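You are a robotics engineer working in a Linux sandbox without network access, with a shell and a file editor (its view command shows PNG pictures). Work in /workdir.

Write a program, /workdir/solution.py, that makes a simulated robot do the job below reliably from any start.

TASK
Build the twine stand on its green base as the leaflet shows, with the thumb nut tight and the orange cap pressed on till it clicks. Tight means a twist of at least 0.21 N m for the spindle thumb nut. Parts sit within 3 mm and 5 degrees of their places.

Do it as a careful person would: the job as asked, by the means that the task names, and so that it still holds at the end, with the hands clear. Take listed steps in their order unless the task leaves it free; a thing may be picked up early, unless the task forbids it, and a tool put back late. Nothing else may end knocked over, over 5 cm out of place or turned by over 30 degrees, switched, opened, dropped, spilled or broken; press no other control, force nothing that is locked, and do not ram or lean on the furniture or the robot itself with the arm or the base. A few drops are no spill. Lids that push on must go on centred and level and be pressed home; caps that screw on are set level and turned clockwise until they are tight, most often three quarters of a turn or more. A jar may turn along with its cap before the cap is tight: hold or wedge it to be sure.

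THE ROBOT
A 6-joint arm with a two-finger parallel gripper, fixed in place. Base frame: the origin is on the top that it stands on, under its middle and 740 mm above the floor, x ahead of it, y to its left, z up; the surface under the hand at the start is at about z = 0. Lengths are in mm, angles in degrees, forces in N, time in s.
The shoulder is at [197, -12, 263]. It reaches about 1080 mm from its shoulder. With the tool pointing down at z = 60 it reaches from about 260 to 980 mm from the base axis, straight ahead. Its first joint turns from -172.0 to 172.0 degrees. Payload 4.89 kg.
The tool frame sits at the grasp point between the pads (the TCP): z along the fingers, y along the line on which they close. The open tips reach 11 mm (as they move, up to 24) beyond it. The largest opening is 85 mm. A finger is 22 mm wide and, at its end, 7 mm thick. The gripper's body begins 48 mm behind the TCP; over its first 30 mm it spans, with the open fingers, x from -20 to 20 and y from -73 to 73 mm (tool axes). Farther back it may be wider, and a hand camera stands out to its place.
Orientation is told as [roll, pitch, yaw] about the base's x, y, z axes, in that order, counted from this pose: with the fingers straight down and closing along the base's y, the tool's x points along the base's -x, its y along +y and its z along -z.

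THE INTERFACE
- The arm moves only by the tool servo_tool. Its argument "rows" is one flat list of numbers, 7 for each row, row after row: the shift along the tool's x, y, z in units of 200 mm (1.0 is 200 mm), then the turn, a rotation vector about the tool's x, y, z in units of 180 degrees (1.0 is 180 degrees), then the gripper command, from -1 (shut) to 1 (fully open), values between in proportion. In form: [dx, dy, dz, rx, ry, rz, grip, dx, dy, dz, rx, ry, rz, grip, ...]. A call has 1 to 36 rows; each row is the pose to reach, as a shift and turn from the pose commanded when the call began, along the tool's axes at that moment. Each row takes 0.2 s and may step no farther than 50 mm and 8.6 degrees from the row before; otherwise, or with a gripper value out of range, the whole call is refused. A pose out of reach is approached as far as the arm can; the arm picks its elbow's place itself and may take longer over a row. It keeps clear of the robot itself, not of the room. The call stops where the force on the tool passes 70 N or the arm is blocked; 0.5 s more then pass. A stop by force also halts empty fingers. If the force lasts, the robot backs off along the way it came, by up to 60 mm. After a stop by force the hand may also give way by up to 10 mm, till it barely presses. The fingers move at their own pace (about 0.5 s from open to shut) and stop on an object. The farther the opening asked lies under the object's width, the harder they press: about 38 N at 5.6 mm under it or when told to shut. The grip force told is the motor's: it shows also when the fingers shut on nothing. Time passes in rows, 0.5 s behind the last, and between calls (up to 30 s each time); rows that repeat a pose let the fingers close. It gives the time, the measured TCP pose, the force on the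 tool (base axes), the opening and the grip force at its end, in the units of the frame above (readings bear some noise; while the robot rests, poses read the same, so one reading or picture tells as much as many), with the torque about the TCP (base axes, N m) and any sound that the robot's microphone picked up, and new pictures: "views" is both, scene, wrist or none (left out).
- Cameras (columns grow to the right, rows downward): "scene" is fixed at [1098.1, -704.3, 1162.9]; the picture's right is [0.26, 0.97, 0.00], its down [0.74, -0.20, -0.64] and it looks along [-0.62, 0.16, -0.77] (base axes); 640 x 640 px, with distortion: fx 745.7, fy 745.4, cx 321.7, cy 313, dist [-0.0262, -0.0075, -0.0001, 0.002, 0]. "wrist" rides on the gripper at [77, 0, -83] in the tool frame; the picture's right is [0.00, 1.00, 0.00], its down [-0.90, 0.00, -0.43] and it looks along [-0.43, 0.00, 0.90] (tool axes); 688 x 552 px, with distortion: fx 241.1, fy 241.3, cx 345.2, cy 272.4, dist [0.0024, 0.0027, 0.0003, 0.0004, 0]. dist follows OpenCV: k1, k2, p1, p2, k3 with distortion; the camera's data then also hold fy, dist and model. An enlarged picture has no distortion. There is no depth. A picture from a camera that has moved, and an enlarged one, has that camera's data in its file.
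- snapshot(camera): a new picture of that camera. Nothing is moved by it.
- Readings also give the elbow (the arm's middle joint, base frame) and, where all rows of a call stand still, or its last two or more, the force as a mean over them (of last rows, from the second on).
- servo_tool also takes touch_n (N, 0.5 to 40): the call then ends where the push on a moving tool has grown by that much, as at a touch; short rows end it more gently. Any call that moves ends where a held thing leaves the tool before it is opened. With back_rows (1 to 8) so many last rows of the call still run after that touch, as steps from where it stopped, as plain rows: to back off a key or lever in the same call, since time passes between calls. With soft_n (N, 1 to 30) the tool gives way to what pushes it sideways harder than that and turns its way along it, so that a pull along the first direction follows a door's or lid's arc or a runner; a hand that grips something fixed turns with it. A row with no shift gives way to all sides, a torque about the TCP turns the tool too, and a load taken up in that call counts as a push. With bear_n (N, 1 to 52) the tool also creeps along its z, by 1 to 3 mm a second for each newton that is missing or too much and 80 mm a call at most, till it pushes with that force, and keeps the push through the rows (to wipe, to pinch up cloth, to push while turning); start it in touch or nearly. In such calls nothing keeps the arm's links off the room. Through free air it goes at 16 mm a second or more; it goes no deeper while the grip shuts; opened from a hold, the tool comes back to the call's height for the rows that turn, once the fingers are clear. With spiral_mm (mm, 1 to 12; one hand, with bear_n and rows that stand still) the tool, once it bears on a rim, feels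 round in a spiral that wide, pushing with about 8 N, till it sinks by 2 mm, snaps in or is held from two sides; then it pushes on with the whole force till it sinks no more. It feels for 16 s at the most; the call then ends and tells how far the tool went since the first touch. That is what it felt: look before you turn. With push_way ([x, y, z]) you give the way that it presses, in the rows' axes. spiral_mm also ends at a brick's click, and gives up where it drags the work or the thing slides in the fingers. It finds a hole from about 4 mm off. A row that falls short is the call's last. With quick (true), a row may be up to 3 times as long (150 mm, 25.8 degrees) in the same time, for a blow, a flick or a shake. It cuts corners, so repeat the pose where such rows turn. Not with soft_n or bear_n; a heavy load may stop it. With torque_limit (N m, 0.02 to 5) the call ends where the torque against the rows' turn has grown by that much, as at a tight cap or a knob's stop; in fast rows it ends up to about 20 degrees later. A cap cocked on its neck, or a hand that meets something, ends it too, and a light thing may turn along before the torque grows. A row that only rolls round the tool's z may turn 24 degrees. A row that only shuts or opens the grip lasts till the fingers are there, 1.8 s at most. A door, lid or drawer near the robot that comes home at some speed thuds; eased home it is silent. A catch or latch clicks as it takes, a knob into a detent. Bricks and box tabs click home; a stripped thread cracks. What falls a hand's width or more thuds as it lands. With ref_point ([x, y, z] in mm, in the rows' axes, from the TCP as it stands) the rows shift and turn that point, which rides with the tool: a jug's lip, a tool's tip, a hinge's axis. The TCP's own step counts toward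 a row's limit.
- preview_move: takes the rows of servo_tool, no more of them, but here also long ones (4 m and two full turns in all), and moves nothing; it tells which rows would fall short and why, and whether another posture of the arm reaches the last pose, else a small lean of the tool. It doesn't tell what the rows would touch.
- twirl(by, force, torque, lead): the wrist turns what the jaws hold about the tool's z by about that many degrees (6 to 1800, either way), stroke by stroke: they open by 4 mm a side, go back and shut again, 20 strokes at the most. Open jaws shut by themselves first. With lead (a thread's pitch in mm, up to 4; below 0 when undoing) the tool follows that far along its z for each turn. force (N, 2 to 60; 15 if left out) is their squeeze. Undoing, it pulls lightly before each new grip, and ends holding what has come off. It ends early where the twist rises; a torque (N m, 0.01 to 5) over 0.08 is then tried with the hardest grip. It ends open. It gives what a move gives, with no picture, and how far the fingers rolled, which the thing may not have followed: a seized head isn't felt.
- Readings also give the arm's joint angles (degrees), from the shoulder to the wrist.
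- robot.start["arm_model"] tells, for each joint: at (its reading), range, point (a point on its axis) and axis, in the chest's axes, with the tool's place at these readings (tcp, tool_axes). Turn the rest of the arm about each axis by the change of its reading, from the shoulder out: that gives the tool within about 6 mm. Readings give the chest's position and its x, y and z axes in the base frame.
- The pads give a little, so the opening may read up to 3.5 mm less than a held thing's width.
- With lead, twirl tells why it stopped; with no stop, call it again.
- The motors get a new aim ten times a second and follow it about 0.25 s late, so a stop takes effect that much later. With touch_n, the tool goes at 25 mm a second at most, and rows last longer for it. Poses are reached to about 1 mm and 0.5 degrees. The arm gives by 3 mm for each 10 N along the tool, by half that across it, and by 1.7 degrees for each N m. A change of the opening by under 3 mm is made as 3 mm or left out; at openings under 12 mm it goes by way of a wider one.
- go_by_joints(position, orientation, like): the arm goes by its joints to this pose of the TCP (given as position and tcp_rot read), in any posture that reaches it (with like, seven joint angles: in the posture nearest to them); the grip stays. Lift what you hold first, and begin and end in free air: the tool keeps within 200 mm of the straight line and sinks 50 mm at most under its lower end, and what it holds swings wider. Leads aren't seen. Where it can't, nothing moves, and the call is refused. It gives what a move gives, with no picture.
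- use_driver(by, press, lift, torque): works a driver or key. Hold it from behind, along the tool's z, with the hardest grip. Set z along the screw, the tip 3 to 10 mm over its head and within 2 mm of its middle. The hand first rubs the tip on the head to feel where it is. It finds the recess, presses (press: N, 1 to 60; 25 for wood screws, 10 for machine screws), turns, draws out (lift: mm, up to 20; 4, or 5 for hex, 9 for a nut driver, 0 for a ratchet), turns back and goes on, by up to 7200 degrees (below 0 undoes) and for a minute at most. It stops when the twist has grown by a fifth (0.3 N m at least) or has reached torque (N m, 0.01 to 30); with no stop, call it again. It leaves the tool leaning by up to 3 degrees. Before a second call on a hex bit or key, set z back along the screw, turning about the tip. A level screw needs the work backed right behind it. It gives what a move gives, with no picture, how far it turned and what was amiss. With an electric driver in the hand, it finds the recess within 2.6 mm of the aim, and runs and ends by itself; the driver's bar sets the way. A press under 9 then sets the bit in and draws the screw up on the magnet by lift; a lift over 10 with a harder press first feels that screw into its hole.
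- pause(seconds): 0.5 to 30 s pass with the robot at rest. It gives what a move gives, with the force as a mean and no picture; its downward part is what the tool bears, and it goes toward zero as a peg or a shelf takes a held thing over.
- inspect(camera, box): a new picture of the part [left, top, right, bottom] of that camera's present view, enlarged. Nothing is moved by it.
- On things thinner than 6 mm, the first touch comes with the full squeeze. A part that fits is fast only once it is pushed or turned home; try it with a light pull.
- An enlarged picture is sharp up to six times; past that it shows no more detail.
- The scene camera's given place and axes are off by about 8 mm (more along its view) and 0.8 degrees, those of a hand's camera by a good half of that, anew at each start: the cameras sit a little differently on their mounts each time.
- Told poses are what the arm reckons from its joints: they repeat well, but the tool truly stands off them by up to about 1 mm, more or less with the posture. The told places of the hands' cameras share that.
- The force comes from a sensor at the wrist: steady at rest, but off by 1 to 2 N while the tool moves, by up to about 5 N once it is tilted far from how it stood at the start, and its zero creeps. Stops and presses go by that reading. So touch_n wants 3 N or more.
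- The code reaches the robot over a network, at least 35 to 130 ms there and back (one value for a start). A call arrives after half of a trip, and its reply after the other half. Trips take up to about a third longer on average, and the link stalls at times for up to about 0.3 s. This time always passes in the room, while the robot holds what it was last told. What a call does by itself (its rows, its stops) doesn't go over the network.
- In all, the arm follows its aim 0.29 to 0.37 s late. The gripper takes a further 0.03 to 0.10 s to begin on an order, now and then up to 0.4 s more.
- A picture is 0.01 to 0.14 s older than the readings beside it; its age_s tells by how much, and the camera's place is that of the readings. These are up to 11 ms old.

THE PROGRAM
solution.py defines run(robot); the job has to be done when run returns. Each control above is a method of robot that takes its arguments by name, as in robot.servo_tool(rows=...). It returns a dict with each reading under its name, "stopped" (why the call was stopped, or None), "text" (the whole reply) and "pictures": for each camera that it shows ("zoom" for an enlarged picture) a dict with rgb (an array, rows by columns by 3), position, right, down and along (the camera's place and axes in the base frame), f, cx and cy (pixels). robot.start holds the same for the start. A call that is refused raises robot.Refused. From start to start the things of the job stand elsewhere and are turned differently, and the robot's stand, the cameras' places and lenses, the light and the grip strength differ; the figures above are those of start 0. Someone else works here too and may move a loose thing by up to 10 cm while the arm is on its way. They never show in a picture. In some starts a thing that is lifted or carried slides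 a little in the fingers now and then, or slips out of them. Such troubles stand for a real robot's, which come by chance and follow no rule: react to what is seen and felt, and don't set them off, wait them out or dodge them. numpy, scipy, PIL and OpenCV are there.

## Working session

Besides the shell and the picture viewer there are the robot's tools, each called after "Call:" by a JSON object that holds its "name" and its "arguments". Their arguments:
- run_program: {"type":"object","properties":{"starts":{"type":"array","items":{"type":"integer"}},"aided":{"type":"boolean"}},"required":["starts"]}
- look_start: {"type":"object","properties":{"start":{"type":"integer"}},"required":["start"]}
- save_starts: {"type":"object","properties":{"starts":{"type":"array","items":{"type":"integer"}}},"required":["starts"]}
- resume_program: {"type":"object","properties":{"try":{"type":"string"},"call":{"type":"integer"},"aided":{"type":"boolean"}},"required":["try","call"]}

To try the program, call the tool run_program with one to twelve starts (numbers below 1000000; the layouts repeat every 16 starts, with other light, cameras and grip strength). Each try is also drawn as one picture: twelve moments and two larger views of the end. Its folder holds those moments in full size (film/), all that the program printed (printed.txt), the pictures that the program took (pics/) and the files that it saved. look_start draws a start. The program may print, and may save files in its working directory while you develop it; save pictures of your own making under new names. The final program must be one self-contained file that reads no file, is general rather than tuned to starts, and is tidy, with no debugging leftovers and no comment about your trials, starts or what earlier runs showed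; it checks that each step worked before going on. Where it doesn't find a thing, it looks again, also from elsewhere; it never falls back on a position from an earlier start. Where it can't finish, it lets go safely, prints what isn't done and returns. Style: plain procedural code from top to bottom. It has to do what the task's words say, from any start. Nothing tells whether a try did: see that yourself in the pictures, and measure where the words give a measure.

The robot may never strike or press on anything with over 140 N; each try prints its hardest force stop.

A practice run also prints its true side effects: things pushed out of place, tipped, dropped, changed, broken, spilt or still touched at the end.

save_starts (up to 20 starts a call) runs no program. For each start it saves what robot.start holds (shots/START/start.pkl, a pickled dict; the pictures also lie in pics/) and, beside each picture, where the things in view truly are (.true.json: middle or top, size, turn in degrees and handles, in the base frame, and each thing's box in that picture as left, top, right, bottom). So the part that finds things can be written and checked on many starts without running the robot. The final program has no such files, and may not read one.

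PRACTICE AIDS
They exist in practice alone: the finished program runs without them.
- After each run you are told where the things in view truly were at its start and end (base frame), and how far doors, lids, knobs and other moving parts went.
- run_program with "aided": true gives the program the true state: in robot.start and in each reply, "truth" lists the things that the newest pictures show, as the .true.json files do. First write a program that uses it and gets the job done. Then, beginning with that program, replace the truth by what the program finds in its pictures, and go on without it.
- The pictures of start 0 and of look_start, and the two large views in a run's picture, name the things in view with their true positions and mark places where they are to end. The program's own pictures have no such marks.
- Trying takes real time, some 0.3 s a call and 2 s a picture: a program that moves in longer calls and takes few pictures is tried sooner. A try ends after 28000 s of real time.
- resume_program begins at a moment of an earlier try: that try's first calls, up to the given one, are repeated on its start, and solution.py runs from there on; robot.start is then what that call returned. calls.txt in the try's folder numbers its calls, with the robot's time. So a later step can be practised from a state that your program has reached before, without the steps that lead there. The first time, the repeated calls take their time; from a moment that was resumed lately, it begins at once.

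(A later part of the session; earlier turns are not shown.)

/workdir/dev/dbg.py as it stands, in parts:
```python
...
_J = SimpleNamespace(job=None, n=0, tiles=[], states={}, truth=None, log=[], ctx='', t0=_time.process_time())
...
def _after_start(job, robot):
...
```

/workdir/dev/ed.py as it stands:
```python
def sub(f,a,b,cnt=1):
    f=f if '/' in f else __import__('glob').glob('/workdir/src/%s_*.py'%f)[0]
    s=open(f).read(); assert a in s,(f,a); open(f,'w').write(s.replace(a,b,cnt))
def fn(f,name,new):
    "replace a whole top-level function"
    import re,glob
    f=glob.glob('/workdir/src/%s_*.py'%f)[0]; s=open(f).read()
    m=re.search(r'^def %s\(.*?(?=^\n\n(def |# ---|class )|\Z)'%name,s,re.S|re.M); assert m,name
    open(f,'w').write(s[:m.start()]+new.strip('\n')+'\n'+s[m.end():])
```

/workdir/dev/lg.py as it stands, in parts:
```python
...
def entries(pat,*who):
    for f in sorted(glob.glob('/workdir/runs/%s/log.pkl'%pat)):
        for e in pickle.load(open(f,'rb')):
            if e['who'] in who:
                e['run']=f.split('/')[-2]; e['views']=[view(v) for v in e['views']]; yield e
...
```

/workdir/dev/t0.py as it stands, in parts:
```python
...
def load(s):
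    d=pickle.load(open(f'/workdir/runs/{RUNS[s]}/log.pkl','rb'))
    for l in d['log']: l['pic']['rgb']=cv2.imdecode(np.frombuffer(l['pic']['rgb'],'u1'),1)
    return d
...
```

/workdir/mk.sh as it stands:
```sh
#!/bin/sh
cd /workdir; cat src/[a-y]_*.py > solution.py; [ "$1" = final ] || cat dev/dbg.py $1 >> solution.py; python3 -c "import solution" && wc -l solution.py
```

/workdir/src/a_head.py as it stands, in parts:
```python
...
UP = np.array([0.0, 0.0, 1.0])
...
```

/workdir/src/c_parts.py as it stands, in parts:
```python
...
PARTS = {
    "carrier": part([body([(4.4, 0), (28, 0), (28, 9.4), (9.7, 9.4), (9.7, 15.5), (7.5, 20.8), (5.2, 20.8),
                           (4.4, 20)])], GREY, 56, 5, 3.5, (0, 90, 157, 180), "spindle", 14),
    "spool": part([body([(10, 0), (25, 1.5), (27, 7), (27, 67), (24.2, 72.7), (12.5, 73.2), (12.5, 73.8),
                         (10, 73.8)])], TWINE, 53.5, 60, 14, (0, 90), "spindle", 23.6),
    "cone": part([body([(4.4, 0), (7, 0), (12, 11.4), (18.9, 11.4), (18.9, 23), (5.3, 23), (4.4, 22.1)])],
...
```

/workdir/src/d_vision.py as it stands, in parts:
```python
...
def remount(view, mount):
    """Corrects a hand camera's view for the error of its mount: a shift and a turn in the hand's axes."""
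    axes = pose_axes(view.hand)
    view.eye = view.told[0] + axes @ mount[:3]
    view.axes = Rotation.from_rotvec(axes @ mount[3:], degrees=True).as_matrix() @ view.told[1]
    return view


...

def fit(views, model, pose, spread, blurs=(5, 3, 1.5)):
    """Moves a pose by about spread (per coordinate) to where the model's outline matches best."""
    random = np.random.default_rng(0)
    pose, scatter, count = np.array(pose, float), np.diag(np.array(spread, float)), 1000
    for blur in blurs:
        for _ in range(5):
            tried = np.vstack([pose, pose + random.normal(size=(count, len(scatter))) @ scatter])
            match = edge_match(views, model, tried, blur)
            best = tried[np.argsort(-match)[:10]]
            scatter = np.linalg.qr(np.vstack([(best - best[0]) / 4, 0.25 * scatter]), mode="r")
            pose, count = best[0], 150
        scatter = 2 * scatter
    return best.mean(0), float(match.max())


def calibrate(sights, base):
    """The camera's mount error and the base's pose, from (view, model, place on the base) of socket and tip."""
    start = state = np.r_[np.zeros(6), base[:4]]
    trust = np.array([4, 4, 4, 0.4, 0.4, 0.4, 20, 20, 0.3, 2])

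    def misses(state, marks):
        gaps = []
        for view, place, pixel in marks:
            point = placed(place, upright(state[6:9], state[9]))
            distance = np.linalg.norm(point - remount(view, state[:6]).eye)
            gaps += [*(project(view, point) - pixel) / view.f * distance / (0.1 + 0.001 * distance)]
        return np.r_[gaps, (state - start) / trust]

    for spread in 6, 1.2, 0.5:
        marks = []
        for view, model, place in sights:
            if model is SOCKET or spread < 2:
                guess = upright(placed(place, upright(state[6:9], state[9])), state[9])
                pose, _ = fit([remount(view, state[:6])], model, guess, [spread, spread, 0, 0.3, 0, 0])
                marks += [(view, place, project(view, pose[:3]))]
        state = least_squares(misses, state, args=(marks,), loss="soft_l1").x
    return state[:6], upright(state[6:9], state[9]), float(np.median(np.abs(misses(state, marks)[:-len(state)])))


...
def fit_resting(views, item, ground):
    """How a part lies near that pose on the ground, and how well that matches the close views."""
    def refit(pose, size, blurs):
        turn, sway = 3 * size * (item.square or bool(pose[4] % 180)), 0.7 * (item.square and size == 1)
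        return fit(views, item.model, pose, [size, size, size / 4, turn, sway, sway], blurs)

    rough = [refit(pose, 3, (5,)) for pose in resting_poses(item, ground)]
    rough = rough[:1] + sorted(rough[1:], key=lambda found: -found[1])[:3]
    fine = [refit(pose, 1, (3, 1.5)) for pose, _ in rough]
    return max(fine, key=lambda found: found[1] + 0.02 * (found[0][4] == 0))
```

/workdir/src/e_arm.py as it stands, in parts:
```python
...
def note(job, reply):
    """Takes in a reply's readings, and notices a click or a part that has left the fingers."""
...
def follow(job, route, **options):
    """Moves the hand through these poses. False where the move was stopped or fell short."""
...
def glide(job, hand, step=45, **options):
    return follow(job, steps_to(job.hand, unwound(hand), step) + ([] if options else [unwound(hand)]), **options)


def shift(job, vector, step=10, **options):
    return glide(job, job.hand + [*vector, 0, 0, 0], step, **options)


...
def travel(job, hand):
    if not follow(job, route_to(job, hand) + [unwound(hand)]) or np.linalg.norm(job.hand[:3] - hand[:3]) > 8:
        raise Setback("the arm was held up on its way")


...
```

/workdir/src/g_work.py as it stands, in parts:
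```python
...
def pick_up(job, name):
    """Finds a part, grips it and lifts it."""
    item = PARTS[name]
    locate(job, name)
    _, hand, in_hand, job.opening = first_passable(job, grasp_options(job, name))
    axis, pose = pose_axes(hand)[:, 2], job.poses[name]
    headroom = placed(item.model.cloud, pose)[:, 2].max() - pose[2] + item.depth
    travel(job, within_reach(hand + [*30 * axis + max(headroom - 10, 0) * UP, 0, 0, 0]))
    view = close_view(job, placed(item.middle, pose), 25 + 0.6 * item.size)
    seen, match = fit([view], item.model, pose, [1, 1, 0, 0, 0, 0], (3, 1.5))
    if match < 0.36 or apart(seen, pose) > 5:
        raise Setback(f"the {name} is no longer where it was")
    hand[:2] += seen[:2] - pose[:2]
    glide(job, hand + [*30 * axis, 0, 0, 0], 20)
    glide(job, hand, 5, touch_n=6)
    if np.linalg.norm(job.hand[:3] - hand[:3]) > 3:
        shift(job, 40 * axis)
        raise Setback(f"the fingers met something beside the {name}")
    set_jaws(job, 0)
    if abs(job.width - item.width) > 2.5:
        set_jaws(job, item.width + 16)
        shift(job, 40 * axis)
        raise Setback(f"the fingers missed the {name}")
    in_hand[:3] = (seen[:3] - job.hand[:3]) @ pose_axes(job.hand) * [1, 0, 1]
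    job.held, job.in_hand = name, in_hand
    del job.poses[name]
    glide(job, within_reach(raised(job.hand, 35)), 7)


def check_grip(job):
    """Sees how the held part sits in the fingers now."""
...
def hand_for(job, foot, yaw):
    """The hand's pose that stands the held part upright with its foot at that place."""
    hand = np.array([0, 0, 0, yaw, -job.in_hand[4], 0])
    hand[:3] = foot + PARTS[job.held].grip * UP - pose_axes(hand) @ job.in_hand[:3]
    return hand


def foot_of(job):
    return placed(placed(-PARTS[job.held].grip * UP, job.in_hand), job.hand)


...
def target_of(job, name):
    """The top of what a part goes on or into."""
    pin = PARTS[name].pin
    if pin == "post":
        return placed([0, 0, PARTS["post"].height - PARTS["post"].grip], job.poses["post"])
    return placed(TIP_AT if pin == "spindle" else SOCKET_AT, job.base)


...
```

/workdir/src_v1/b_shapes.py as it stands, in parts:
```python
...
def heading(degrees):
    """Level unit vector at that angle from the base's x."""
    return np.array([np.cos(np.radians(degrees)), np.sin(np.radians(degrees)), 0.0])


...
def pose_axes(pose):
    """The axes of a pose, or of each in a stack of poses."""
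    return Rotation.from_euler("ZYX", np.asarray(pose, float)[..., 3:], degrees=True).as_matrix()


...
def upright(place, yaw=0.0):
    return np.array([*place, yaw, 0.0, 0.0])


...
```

View /workdir/pics/s.png

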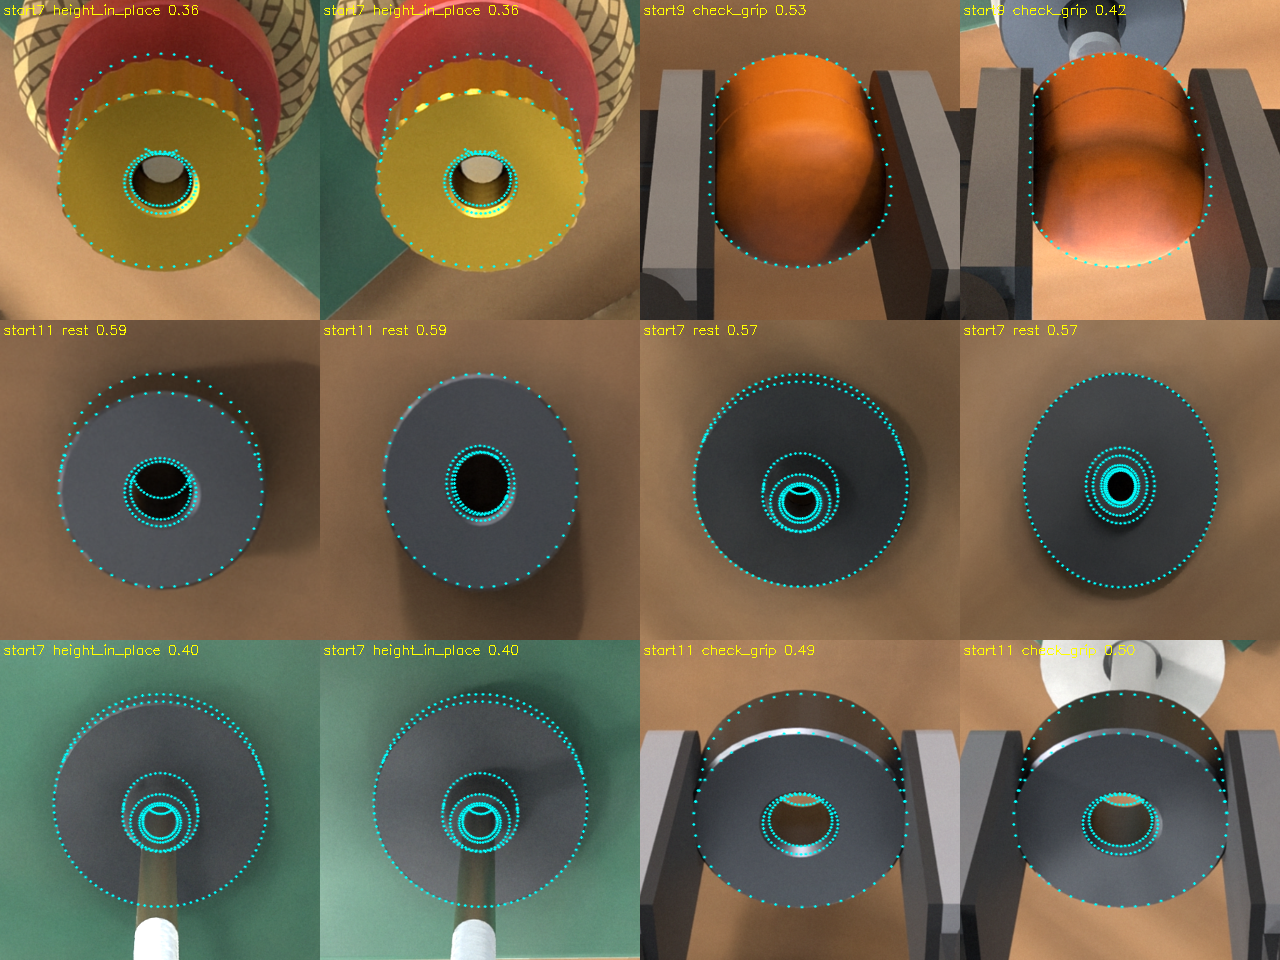

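```bash
cd /workdir && grep -h calibrated runs/017_*/printed.txt | cut -c1-150; cat > dev/u5.py <<'E'
exec(open('/workdir/dev/lg.py').read())
for blurs in (3,1.5),(4,2.5):
  print(blurs)
  R={}
  for e in entries('017_*','rest','pick_up','check_grip'):
    t=e['truth']; it=PARTS[e['name']]
    if not t or (t['tilt']>3): continue
    c=np.array(t['centre']); c[2]=round(c[2]-it.height/2)+it.height/2 if e['who']=='check_grip' else {0:0,1:14}[int(c[2]>it.height/2+10)]+it.height/2+6*(e['name']=='post')
    for k,v in enumerate(e['views']):
        ax=pose_axes(v.hand)
        if e['who']=='check_grip':
            if abs(e['pose'][4])>3: continue
            p=np.r_[(np.array(t['centre'])-v.hand[:3])@ax-it.middle,e['pose'][3:]]; ax=np.eye(3)
        else: p=upright(c-it.middle,t['yaw'])
        q,m=fit([v],it.model,p,[1,1,0,0,0,0],blurs)
        R.setdefault((e['name'],e['who']+str(k)),[]).append(np.r_[((q-p)[:3]@ax)[:2],m])
  for n in PARTS:
    print('%-8s'%n,*['%s x %5.2f±%.2f y %5.2f±%.2f m %.2f/%.2f |'%(w[:5],a[:,0].mean(),a[:,0].std(),a[:,1].mean(),a[:,1].std(),a[:,2].mean(),a[:,2].min()) for w in ('rest0','rest1','pick_up0','check_grip0') for a in [np.array(R[n,w])]])
E
python3 dev/u5.py
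```

```text
[59 88s] calibrated [ 0.43 -2.18 -1.71  0.25  0.36 -0.51] [ 294.91 -560.72    0.01  314.88    0.      0.  ] 0.4491333163210543
[59 92s] calibrated [ 2.29  0.01 -9.11  0.13 -0.05 -0.29] [ 704.68 -187.8     0.02   -0.1     0.      0.  ] 0.4370299566767317
[59 89s] calibrated [-0.54  4.08  4.34  0.13  0.04 -0.03] [ 794.45 -212.32   -0.02  179.89    0.      0.  ] 0.6833572698624335
[59 88s] calibrated [-0.78 -0.27  0.67  0.69 -0.01 -0.1 ] [ 705.66 -188.43    0.     -0.01    0.      0.  ] 0.48284476172106294
[59 89s] calibrated [-2.81 -1.07  6.78 -0.28 -0.29  0.25] [ 704.99 -188.16   -0.02   -0.07    0.      0.  ] 0.3173416227314433
[59 87s] calibrated [ 1.01  3.05  2.76  0.09  0.44 -0.11] [845.13  38.01  -0.01 179.83   0.     0.  ] 0.4704820822042186
[59 90s] calibrated [ 3.03 -9.59 -5.08 -0.11  0.15  0.3 ] [ 704.33 -186.63    0.02   -0.09    0.      0.  ] 0.4023110024968154
(3, 1.5)
carrier  rest0 x -0.02±0.62 y  0.21±0.55 m 0.58/0.54 | rest1 x -0.16±0.56 y -0.03±0.62 m 0.62/0.56 | pick_ x  0.27±0.50 y  0.03±0.55 m 0.60/0.57 | check x  0.58±0.43 y  0.06±0.64 m 0.60/0.56 |
spool    rest0 x -0.02±0.39 y  0.26±0.73 m 0.50/0.44 | rest1 x -0.08±0.81 y -0.07±0.55 m 0.46/0.43 | pick_ x -0.17±0.66 y -0.08±0.48 m 0.49/0.44 | check x -0.24±0.71 y  0.08±0.47 m 0.49/0.45 |
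cone     rest0 x -0.07±0.23 y  0.14±0.33 m 0.64/0.58 | rest1 x -0.28±0.25 y  0.03±0.31 m 0.69/0.65 | pick_ x -0.18±0.34 y  0.14±0.28 m 0.65/0.61 | check x  0.17±0.27 y  0.09±0.52 m 0.57/0.54 |
nut      rest0 x  0.44±0.57 y  0.05±0.65 m 0.61/0.55 | rest1 x -0.43±0.46 y -0.10±0.76 m 0.60/0.50 | pick_ x -0.01±0.48 y -0.10±0.71 m 0.61/0.58 | check x  0.08±0.58 y  0.16±0.38 m 0.56/0.47 |
post     rest0 x -0.03±0.54 y -0.10±0.42 m 0.58/0.53 | rest1 x -0.25±0.35 y -0.01±0.53 m 0.60/0.53 | pick_ x  0.02±0.50 y -0.13±0.55 m 0.58/0.55 | check x  0.51±0.60 y  0.19±0.60 m 0.67/0.62 |
pulley   rest0 x -0.09±0.68 y  0.13±0.59 m 0.69/0.64 | rest1 x -0.38±0.50 y  0.24±0.51 m 0.79/0.77 | pick_ x -0.06±0.29 y  0.27±0.47 m 0.69/0.63 | check x  0.24±0.30 y  0.05±0.47 m 0.54/0.48 |
weight   rest0 x -0.39±0.42 y -0.01±0.47 m 0.63/0.59 | rest1 x -0.05±0.48 y  0.04±0.43 m 0.65/0.62 | pick_ x -0.11±0.28 y  0.03±0.41 m 0.62/0.59 | check x  0.09±0.31 y  0.05±0.41 m 0.57/0.55 |
cap      rest0 x -0.41±0.50 y  0.12±0.59 m 0.66/0.64 | rest1 x -0.33±0.55 y  0.16±0.45 m 0.70/0.67 | pick_ x -0.33±0.51 y  0.31±0.35 m 0.65/0.59 | check x -0.20±0.64 y  0.05±0.57 m 0.54/0.40 |
(4, 2.5)
carrier  rest0 x -0.14±0.64 y  0.22±0.55 m 0.60/0.58 | rest1 x -0.17±0.57 y  0.00±0.63 m 0.65/0.60 | pick_ x  0.20±0.53 y  0.05±0.54 m 0.63/0.61 | check x  0.61±0.46 y  0.09±0.64 m 0.61/0.55 |
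spool    rest0 x  0.52±0.44 y  0.17±0.81 m 0.48/0.41 | rest1 x -0.19±0.66 y -0.35±0.70 m 0.45/0.39 | pick_ x -0.26±0.77 y -0.07±0.51 m 0.49/0.42 | check x -0.21±0.72 y  0.05±0.46 m 0.54/0.51 |
cone     rest0 x -0.11±0.22 y  0.17±0.33 m 0.69/0.64 | rest1 x -0.26±0.29 y  0.04±0.30 m 0.75/0.71 | pick_ x -0.20±0.33 y  0.14±0.28 m 0.69/0.65 | check x  0.19±0.27 y  0.10±0.55 m 0.63/0.60 |
nut      rest0 x  0.21±0.64 y  0.14±0.60 m 0.61/0.52 | rest1 x -0.49±0.37 y -0.09±0.80 m 0.63/0.58 | pick_ x -0.13±0.50 y -0.11±0.70 m 0.63/0.57 | check x  0.11±0.58 y  0.18±0.40 m 0.62/0.55 |
post     rest0 x -0.08±0.59 y -0.08±0.44 m 0.55/0.50 | rest1 x -0.10±0.45 y  0.16±0.56 m 0.56/0.53 | pick_ x -0.05±0.55 y -0.04±0.55 m 0.56/0.51 | check x  0.66±0.59 y  0.22±0.63 m 0.66/0.60 |
pulley   rest0 x -0.22±0.86 y  0.13±0.62 m 0.72/0.66 | rest1 x -0.38±0.49 y  0.24±0.52 m 0.85/0.84 | pick_ x -0.20±0.39 y  0.37±0.49 m 0.71/0.66 | check x  0.25±0.31 y  0.07±0.49 m 0.57/0.51 |
weight   rest0 x -0.43±0.40 y -0.01±0.48 m 0.67/0.64 | rest1 x -0.06±0.51 y  0.07±0.41 m 0.70/0.68 | pick_ x -0.20±0.34 y  0.05±0.41 m 0.67/0.65 | check x  0.10±0.30 y  0.01±0.44 m 0.62/0.61 |
cap      rest0 x -0.43±0.51 y  0.14±0.59 m 0.68/0.66 | rest1 x -0.35±0.55 y  0.20±0.46 m 0.73/0.69 | pick_ x -0.38±0.52 y  0.33±0.34 m 0.68/0.61 | check x -0.22±0.62 y -0.05±0.54 m 0.63/0.51 |
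```

```bash
cd /workdir && python3 - <<'E'
exec(open('/workdir/dev/ed.py').read())
sub('d','blurs=(5, 3, 1.5)):','blurs=(5, 3, 2)):')
sub('d','pose, _ = fit([remount(view, state[:6])], model, guess, [spread, spread, 0, 0.3, 0, 0])','pose, _ = fit([remount(view, state[:6])], model, guess, [spread, spread, 0, 0.3, 0, 0], (5, 3, 1.5))')
sub('d','[size, size, size / 4, turn, sway, sway]','[size, size, 0, turn, sway, sway]')
sub('d','refit(pose, 1, (3, 1.5))','refit(pose, 1, (3, 2))')
sub('g','[1, 1, 0, 0, 0, 0], (3, 1.5))','[1, 1, 0, 0, 0, 0], (3, 2))')
E
cat > dev/res.py <<'E'
def _resume(robot, folder, n):
    st = _pickle.loads(_pickle.load(open('/workdir/runs/%s/states.pkl' % folder, 'rb'))[n])
    job = SimpleNamespace(robot=robot, **st); _after_start(job, robot); _J.n = n
    note(job, job.robot.pause(seconds=0.5)); return job
E
cat > dev/x2.py <<'E'
def _run(robot):
    job = _resume(robot, '017_start7', 59)
    job.poses['carrier'][2] = 5
    pick_up(job, 'carrier'); check_grip(job)
    top = target_of(job, 'carrier')
    for off, kw in [(2, dict(touch_n=5)), (2, dict(touch_n=8, soft_n=2)), (2, dict(soft_n=2)), (-2, dict(touch_n=8, soft_n=3)), (-2, dict(touch_n=10)), (0, dict(touch_n=8, soft_n=2))]:
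        yaw = job.hand[3]
        travel(job, hand_for(job, top + 15 * UP, yaw))
        glide(job, hand_for(job, top - 3 * UP, yaw), 4)
        shift(job, off * heading(yaw)); follow(job, [job.hand] * 3)
        print('before', off, kw, job.hand, job.force)
        shift(job, -50 * UP, 2, **kw); print('   after', job.hand, job.force, job.reply['text'][-150:].replace('\n', '|'))
        follow(job, [job.hand] * 3); print('   rest', job.hand, job.force)
        glide(job, hand_for(job, np.r_[top[:2], foot_of(job)[2]], yaw), 2)
        shift(job, 70 * UP, 5); check_grip(job)
E
cat dev/res.py dev/x2.py > /tmp/x.py; ./mk.sh /tmp/x.py; grep TRY runs/017_start7/printed.txt | head -3
```

```text
1170 solution.py
[59 87s] TRY carrier
[95 152s] TRY spool
[132 212s] TRY cone
```

Call:
{"name": "resume_program", "arguments": {"try": "017_start7", "call": 59, "aided": true}}

```text
start 7: the program ran to its end; ended at 230 s after 75 calls; force stops 0; side effects: tw disc is still touched; picture: runs/018_start7/film.png
truly, at the start (base frame, mm): spool carrier middle [633.0, 66.0, 11.0], turned 26.0 degrees; twine spool middle [697.0, -42.0, 37.0], turned -89.0 degrees; centring cone middle [619.0, 180.0, 12.0], turned -74.0 degrees; square guide post middle [819.0, 195.0, 61.0], turned -10.0 degrees; guide pulley middle [970.0, -119.0, 7.0], turned 95.0 degrees; drag weight middle [888.0, -106.0, 6.0], turned -159.0 degrees; spindle thumb nut middle [986.0, 106.0, 8.0], turned -35.0 degrees; post cap middle [715.0, 126.0, 9.0], turned 64.0 degrees; clothes basket middle [365.0, 338.0, 43.0], turned 0.0 degrees
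truly, at the end (base frame, mm): spool carrier middle [845.0, 37.0, 155.0], turned 26.0 degrees; twine spool middle [697.0, -42.0, 37.0], turned -89.0 degrees; centring cone middle [619.0, 180.0, 12.0], turned -74.0 degrees; square guide post middle [819.0, 195.0, 61.0], turned -10.0 degrees; guide pulley middle [970.0, -119.0, 7.0], turned 95.0 degrees; drag weight middle [888.0, -106.0, 6.0], turned -159.0 degrees; spindle thumb nut middle [986.0, 106.0, 8.0], turned -35.0 degrees; post cap middle [715.0, 126.0, 9.0], turned 64.0 degrees; drilled beech block middle [868.0, 186.0, 13.0], turned -10.0 degrees; twine stand leaflet middle [933.0, 357.0, 133.0], turned 3.0 degrees; medium round battery middle [1167.0, 73.0, 25.0], turned 25.0 degrees; medium round battery middle [1167.0, 148.0, 25.0], turned 50.0 degrees; large round battery middle [1233.0, 37.0, 31.0], turned -50.0 degrees; large round battery middle [1233.0, 112.0, 31.0], turned -25.0 degrees; large round battery middle [1233.0, 187.0, 31.0], turned 0.0 degrees
..........................................................................................................................................................................................................................................................................................................................................................................................................................................................................................................................................................................................................................................................................................................................................................................................................................................................................................................................................................................................................................................................................................................................................................................................................................................................................................................................................................................................................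........................................................................................................................................................................................................................................................................................................................................................................................................................................................................................................................................................................................................................................................................................................................................................................................................................................................................................................................................................................................................................................................................................................................................................................
cpu 18 calls 134
```

```bash
cd /workdir && grep -v -e '^\.\.\.' -e '    call' runs/018_*/printed.txt | cut -c1-230 | head -60
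```

```text
[72 101s]   resting carrier [633.01  66.19   5.     0.     0.     0.  ] m 0.58 | true-est [-0.  -0.2  0.6] tilt 0
[72 101s]   grasp carrier 566 (np.float64(0.0), array([633.01,  66.19,  21.5 ,   0.  ,   0.  ,   0.  ]), array([  0. ,   0. , -16.5,   0. ,   0. ,   0. ]), 72)
[75 112s]   fit pick_up carrier d [0.12 0.26 0.   0.   0.   0.  ] m 0.57 | true-est [-0.1 -0.5  0.6] tilt 0
[80 119s]   fit check_grip carrier d [0.7  0.03 0.   0.   0.   0.  ] m 0.55 | true-est [-0.9 -0.6  0.5] tilt 0
[80 119s]   fit check_grip carrier d [ 2.8   0.08 -2.76  0.    0.22  0.  ] m 0.44 | true-est [-3.1 -0.7  3.3] tilt 0
before 2 {'touch_n': 5} [845.8  39.  146.3  60.    0.1   0.1] [-2.19 -2.89 -0.59]
   after [845.5  38.5 122.7  60.    0.    0.1] [-1.4 -0.9  0.3] |stopped in row 15: the force on the tool changed by as much as was asked; the commanded pose now lies on the row's line, as far along as the tool got
   rest [845.5  38.5 122.7  60.    0.    0.1] [-0.74 -0.66  0.36]
[89 137s]   fit check_grip carrier d [ 0.44 -0.    0.    0.    0.    0.  ] m 0.50 | true-est [-1.1 -0.9  0.4] tilt 0
[89 137s]   fit check_grip carrier d [ 2.08  0.58 -2.76  0.    0.76  0.  ] m 0.40 | true-est [-2.8 -1.5  3.2] tilt 0
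before 2 {'touch_n': 8, 'soft_n': 2} [845.6  39.  147.4  60.    0.    0.1] [-0.19 -0.86 -0.46]
   after [845.3  38.6  97.4  60.    0.    0.1] [-0.5 -0.2  0.1] allow a turn about the tool's z of: [240.0, -100.0]|chest position: [0.1, -0.1, 262.9]|chest axes: [[1.0, 0.0, 0.0], [0.0, 1.0, 0.0], [0.0, 0.0, 1.0]]
   rest [845.3  38.6  97.5  60.    0.    0.1] [-0.53 -0.56  0.02]
[98 156s]   fit check_grip carrier d [-0.89  0.2   0.    0.    0.    0.  ] m 0.54 | true-est [-0.5 -0.8  0.6] tilt 0
[98 156s]   fit check_grip carrier d [-0.41  0.59 -0.83  0.    2.45  0.  ] m 0.44 | true-est [-1.2 -1.2  1.4] tilt 0
before 2 {'soft_n': 2} [845.9  38.7 147.   60.    0.4   0.3] [-3.32 -3.41  0.72]
   after [845.2  38.6  97.7  59.9  -0.5   0.2] [-2.2 -2.8  1.3] allow a turn about the tool's z of: [240.0, -100.0]|chest position: [0.1, -0.1, 262.9]|chest axes: [[1.0, 0.0, 0.0], [0.0, 1.0, 0.0], [0.0, 0.0, 1.0]]
   rest [845.2  38.6  97.6  59.9  -0.5   0.2] [-2.1  -2.87  1.03]
[107 174s]   fit check_grip carrier d [-0.02 -0.34  0.    0.    0.    0.  ] m 0.53 | true-est [-0.7 -0.4 -0.3] tilt 0
[107 174s]   fit check_grip carrier d [ 0.8   0.27 -1.36  0.    1.85  0.  ] m 0.42 | true-est [-1.6 -1.1  1.1] tilt 0
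before -2 {'touch_n': 8, 'soft_n': 3} [844.6  37.4 146.7  59.9  -0.2   0.2] [ 1.95  2.58 -0.86]
   after [844.5  37.7  98.3  59.9  -0.2   0.2] [2.1 2.3 1.3] allow a turn about the tool's z of: [240.0, -100.0]|chest position: [0.1, -0.1, 262.9]|chest axes: [[1.0, 0.0, 0.0], [0.0, 1.0, 0.0], [0.0, 0.0, 1.0]]
   rest [844.5  37.7  98.2  59.9  -0.2   0.2] [2.22 2.33 1.27]
[116 193s]   fit check_grip carrier d [0.69 0.17 0.   0.   0.   0.  ] m 0.54 | true-est [-0.7 -0.1 -0.1] tilt 0
[116 193s]   fit check_grip carrier d [ 2.34  0.3  -2.39  0.    0.12  0.  ] m 0.44 | true-est [-2.4 -0.2  2.3] tilt 0
before -2 {'touch_n': 10} [844.2  37.3 147.2  60.   -0.6  -0.2] [ 2.28  3.52 -0.5 ]
   after [844.5  37.4  99.3  60.   -0.6  -0.3] [4.5 6.2 2.1]  turn about the tool's z of: [240.0, -100.0]|chest position: [0.1, -0.1, 262.9]|chest axes: [[1.0, 0.0, 0.0001], [0.0, 1.0, 0.0], [-0.0001, 0.0, 1.0]]
   rest [844.5  37.4  99.   60.   -0.6  -0.3] [4.62 6.   1.88]
[125 211s]   fit check_grip carrier d [-0.71  0.05  0.    0.    0.    0.  ] m 0.53 | true-est [-1.1 -0.5  0.5] tilt 1
[125 211s]   fit check_grip carrier d [ 0.11  0.66 -1.3   0.    1.19  0.  ] m 0.44 | true-est [-2.  -1.1  1.8] tilt 1
before 0 {'touch_n': 8, 'soft_n': 2} [844.8  38.  146.6  60.    0.    0. ] [-0.07 -1.12  0.29]
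   after [845.4  38.2  96.6  60.1   0.5   0. ] [-0.3 -0.1  0.7] allow a turn about the tool's z of: [240.0, -100.0]|chest position: [0.1, -0.1, 262.9]|chest axes: [[1.0, 0.0, 0.0], [0.0, 1.0, 0.0], [0.0, 0.0, 1.0]]
   rest [845.5  38.2  96.8  60.1   0.5   0. ] [-0.11  0.04  0.67]
[134 230s]   fit check_grip carrier d [ 0.23 -0.4   0.    0.    0.    0.  ] m 0.53 | true-est [-0.9 -0.7  0.1] tilt 0
[134 230s]   fit check_grip carrier d [ 1.52  0.17 -1.81  0.    0.58  0.  ] m 0.43 | true-est [-2.2 -1.3  1.9] tilt 0
cpu 18 calls 134
```

```bash
cd /workdir && cat mk.sh && wc -l src/* && ls dev && cat src/a_head.py src/b_shapes.py src/c_parts.py
```

```text
#!/bin/sh
cd /workdir; cat src/[a-y]_*.py > solution.py; [ "$1" = final ] || cat dev/dbg.py $1 >> solution.py; python3 -c "import solution" && wc -l solution.py
   25 src/a_head.py
  106 src/b_shapes.py
   63 src/c_parts.py
  197 src/d_vision.py
  228 src/e_arm.py
  161 src/f_find.py
  291 src/g_work.py
 1071 total
an1.py
an2.py
an3.py
c0.py
cal.pkl
dbg.py
e1.py
e2.py
e3.py
e4.py
e5.py
e6.py
e7.py
ed.py
fix.py
hand.pkl
lg.py
lib0.py
res.py
t0.py
t1.py
t2.py
t3.py
t4.py
t5.py
t6.py
t7.py
t8.py
u1.py
u2.py
u3.py
u4.py
u5.py
v0.py
x1.py
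x2.py
"""Builds the twine stand: finds each part with the hand camera, sets it in its place and checks it there.

Lengths are in mm and angles in degrees. A pose is [x, y, z, yaw, pitch, roll]. The hand's pose has its origin at
the TCP, its z from the fingers up to the wrist, and the camera on its -x side.
"""
from types import SimpleNamespace

import cv2
import numpy as np
from scipy.optimize import least_squares
from scipy.spatial import cKDTree
from scipy.spatial.transform import Rotation

UP = np.array([0.0, 0.0, 1.0])
DOWN = np.diag([-1.0, 1.0, -1.0])
SHOULDER = np.array([60.0, 0.0, 263.0])


class Setback(Exception):
    """A step did not work out, and is worth another try."""


class Impasse(Exception):
    """The job cannot go on."""


# ---------------------------------------------------------------- geometry

def heading(degrees):
    """Level unit vector at that angle from the base's x."""
    return np.array([np.cos(np.radians(degrees)), np.sin(np.radians(degrees)), 0.0])


def bearing(vector):
    return float(np.degrees(np.arctan2(vector[1], vector[0])))


def unit(vectors):
    return vectors / (np.linalg.norm(vectors, axis=-1, keepdims=True) + 1e-9)


def pose_axes(pose):
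    """The axes of a pose, or of each in a stack of poses."""
    return Rotation.from_euler("ZYX", np.asarray(pose, float)[..., 3:], degrees=True).as_matrix()


def placed(points, pose):
    return np.asarray(points, float) @ pose_axes(pose).T + pose[:3]


def upright(place, yaw=0.0):
    return np.array([*place, yaw, 0.0, 0.0])


def raised(pose, height):
    return pose + [0, 0, height, 0, 0, 0]


def apart(a, b):
    """The level distance between two places."""
    return float(np.linalg.norm(np.subtract(a[:2], b[:2])))


def slant(axes):
    """How far the z of these axes is from straight up."""
    return float(np.degrees(np.arccos(np.clip(axes[2, 2], -1, 1))))


# ---------------------------------------------------------------- shapes of the things

def body(profile, sides=48, stretch=1.0, at=(0, 0, 0)):
    """A (radius, height) outline swept round z: round, or with 4 sides a box stretched along x."""
    return SimpleNamespace(profile=np.array(profile, float), sides=sides,
                           scale=np.array([stretch, 1.0, 1.0]), at=np.array(at, float))


def box(length, width, bottom, top, x=0):
    half = width / 2
    return body([(0, bottom), (half, bottom), (half, top), (0, top)], 4, length / width, (x, 0, 0))


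def edges_of(solid):
    """Points along a body's edges: place, stretch of edge and the normals of the two faces that meet there."""
    turn = (np.arange(solid.sides) + 0.5) * 2 * np.pi / solid.sides
    ring = np.stack([np.cos(turn), np.sin(turn), 0 * turn], -1) / np.cos(np.pi / solid.sides)
    corner = (solid.profile[:, None, :1] * ring + solid.profile[:, None, 1:] * UP) * solid.scale + solid.at
    above, beside = np.roll(corner, -1, 0), np.roll(corner, -1, 1)
    normal = unit(np.cross(beside - above, np.roll(above, -1, 1) - corner))
    rows = []
    for end, other in (beside, np.roll(normal, 1, 0)), (above, np.roll(normal, 1, 1)):
        for a, b, n, m in zip(*(array.reshape(-1, 3) for array in (corner, end, normal, other))):
            length = np.linalg.norm(b - a)
            if length > 0.1 and abs(n @ n + m @ m - 2) < 0.1:
                count = int(np.ceil(min(length / 3, 6 + length / 10)))
                rows += [(a + (b - a) * (k + 0.5) / count, (b - a) / count, n, m) for k in range(count)]
    return np.array(rows)


def inside(bodies, points):
    found = np.zeros(points.shape[:-1], bool)
    for solid in bodies:
        local = (points - solid.at) / solid.scale
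        r = np.linalg.norm(local[..., :2], ord=np.inf if solid.sides == 4 else 2, axis=-1)
        z, odd = local[..., 2], np.zeros_like(found)
        for (r0, z0), (r1, z1) in zip(solid.profile, np.roll(solid.profile, -1, 0)):
            if z0 != z1:
                odd ^= ((z0 > z) != (z1 > z)) & (r < r0 + (z - z0) * (r1 - r0) / (z1 - z0))
        found |= odd
    return found


def shape(*bodies):
    """A thing's model: its bodies, their edges, and a cloud of points that fills it."""
    edges = np.concatenate([edges_of(solid) for solid in bodies])
    low, high = edges[:, 0].min(0) + 0.2, edges[:, 0].max(0) - 0.2
    lattice = np.stack(np.meshgrid(*(np.linspace(a, b, int((b - a) / 4) + 2) for a, b in zip(low, high))), -1)
    cloud = np.concatenate([lattice[inside(bodies, lattice)], edges[::2, 0]])
    return SimpleNamespace(bodies=bodies, edges=edges, cloud=cloud)


def outline(model, eye):
    """The contour and crease points of a model that are seen from eye, with their directions."""
    point, along, first, second = model.edges.transpose(1, 0, 2)
    ray = unit(eye - point)
    faces = (np.sum(first * ray, 1) > 0).astype(int) + (np.sum(second * ray, 1) > 0)
    drawn = (faces == 1) | ((faces == 2) & (np.sum(first * second, 1) < 0.8))
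    point, along, ray, out = point[drawn], along[drawn], ray[drawn], unit(first + second)[drawn]
    path = (point + 0.2 * out)[:, None] + ray[:, None] * np.geomspace(0.5, 90, 18)[:, None]
    seen = ~inside(model.bodies, path).any(1)
    return point[seen], along[seen]


def part(bodies, colour, width, grip, depth, tilts, pin, seat):
    """A part, with its origin at the point where it is gripped, grip above its foot.

    width: across the jaws; depth: how far the fingertips go past that point; tilts: the ways it can lie;
    pin: what it goes on; seat: the height of its foot when it is in place.
    """
    for solid in bodies:
        solid.at = solid.at - grip * UP
    model = shape(*bodies)
    height = float(model.edges[:, 0, 2].max()) + grip
    return SimpleNamespace(model=model, patch=(colour, min(grip + 4, 50), width), square=bodies[0].sides == 4,
                           width=width, height=height, middle=(height / 2 - grip) * UP, size=max(width, height),
                           grip=grip, depth=depth, tilts=tilts, pin=pin, seat=seat)


# Colours as the function colours() tells them: their middles and how far they stray.
WOOD = (0, -0.02, 0), (0.09, 0.19, 9)
GREEN = (-0.52, -0.41, -0.2), (0.24, 0.17, 0.9)
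BEECH = (-0.1, 0, 0.1), (0.055, 0.12, 0.6)
TWINE = (-0.17, -0.02, 0.2), (0.075, 0.15, 0.8)
GREY = (0.07, -0.36, -0.4), (0.12, 0.13, 0.65)
STEEL = (0.05, -0.34, 0.2), (0.12, 0.13, 0.6)
WHITE = (0.03, -0.28, 0.65), (0.12, 0.13, 0.6)
RED = (1.05, 0.25, -0.5), (0.55, 0.35, 9)
BRASS = (-0.75, 0.35, 0), (0.4, 0.3, 9)
ORANGE = (-0.08, 0.45, 0), (0.35, 0.25, 9)

PARTS = {
    "carrier": part([body([(4.4, 0), (28, 0), (28, 9.4), (9.7, 9.4), (9.7, 15.5), (7.5, 20.8), (5.2, 20.8),
                           (4.4, 20)])], GREY, 56, 5, 3.5, (0, 90, 157, 180), "spindle", 14),
    "spool": part([body([(10, 0), (25, 1.5), (27, 7), (27, 67), (24.2, 72.7), (12.5, 73.2), (12.5, 73.8),
                         (10, 73.8)])], TWINE, 53.5, 60, 14, (0, 90), "spindle", 23.6),
    "cone": part([body([(4.4, 0), (7, 0), (12, 11.4), (18.9, 11.4), (18.9, 23), (5.3, 23), (4.4, 22.1)])],
                 RED, 37.8, 17, 5, (0, 45, 90, 180), "spindle", 87),
    "nut": part([body([(4.3, 0), (9, 0), (9, 4), (14.7, 4), (14.4, 16), (5.1, 16), (4.3, 15.2)])],
                BRASS, 29.3, 10, 5, (0, 90, 180), "spindle", 117),
    "post": part([box(12, 12, 0, 75), body([(0, 75), (4, 75), (4, 108.8), (3, 110), (0, 110)])],
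                 STEEL, 12, 64, 12, (0, 90), "socket", 14),
    "pulley": part([body([(4.3, 0), (17.1, 0), (17.1, 4), (12, 7), (17.1, 10), (17.1, 14), (5.1, 14),
                          (4.3, 13.2)])], WHITE, 34, 7, 5.5, (0, 90), "post", 89),
    "weight": part([body([(4.4, 0.3), (14.8, 0.3), (14.8, 10.8), (5.2, 10.8), (4.4, 10)])],
                   GREY, 29.6, 5.5, 4, (0, 90), "post", 103),
    "cap": part([body([(4.3, 0.5), (11, 0.5), (11, 15.3), (10.5, 16.3), (9, 17.3), (6, 18), (0, 18), (0, 10),
                       (4.3, 10)])], ORANGE, 22, 8, 5.5, (0, 90, 180), "post", 116),
}
NUT_RUN = 7  # how far the nut runs down its thread from where it first sits

# The base's origin lies on the table under the spindle; its x points away from the socket.
SOCKET_AT, TIP_AT = np.array([-102.0, 0, 34]), np.array([0.0, 0, 128])
BASE = shape(box(186, 96, 0, 14, -40), box(23, 24, 0, 4, 64.5), box(23, 24, 0, 4, -144.5),
             body([(6.4, 14), (16, 14), (16, 34), (6.4, 34)], 4, at=(-102, 0, 0)))
SOCKET = shape(body([(6.3, -20), (16.2, -20), (16.2, 0), (7.6, 0), (6.3, -0.6)], 4))
SPINDLE = shape(body([(0, 14), (4, 14), (4, 128), (0, 128)], 12))
SPINDLE_TIP = shape(body([(0, -26), (4, -26), (4, -2.2), (3, 0), (0, 0)]))
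BLOCK = shape(box(170, 56, 0, 26))
BASE_PATCH, BLOCK_PATCH, LYING_POST_PATCH = (GREEN, 12, 186, 96), (BEECH, 24, 170, 56), (STEEL, 10, 100, 12)
POST_IN_BLOCK = np.array([50.0, 0, 6])
# A leaflet's board, as points: it rises from its front edge, which runs along y, and leans back towards -x.
LEAFLET = np.array([(-z * 0.577 - back, y, z)
                    for z in range(0, 270, 8) for y in range(-216, 217, 8) for back in (0, 30)])
BEHIND_LEAFLET = np.array([(-x, y, 0) for x in range(20, 300, 20) for y in range(-220, 221, 20)])
```

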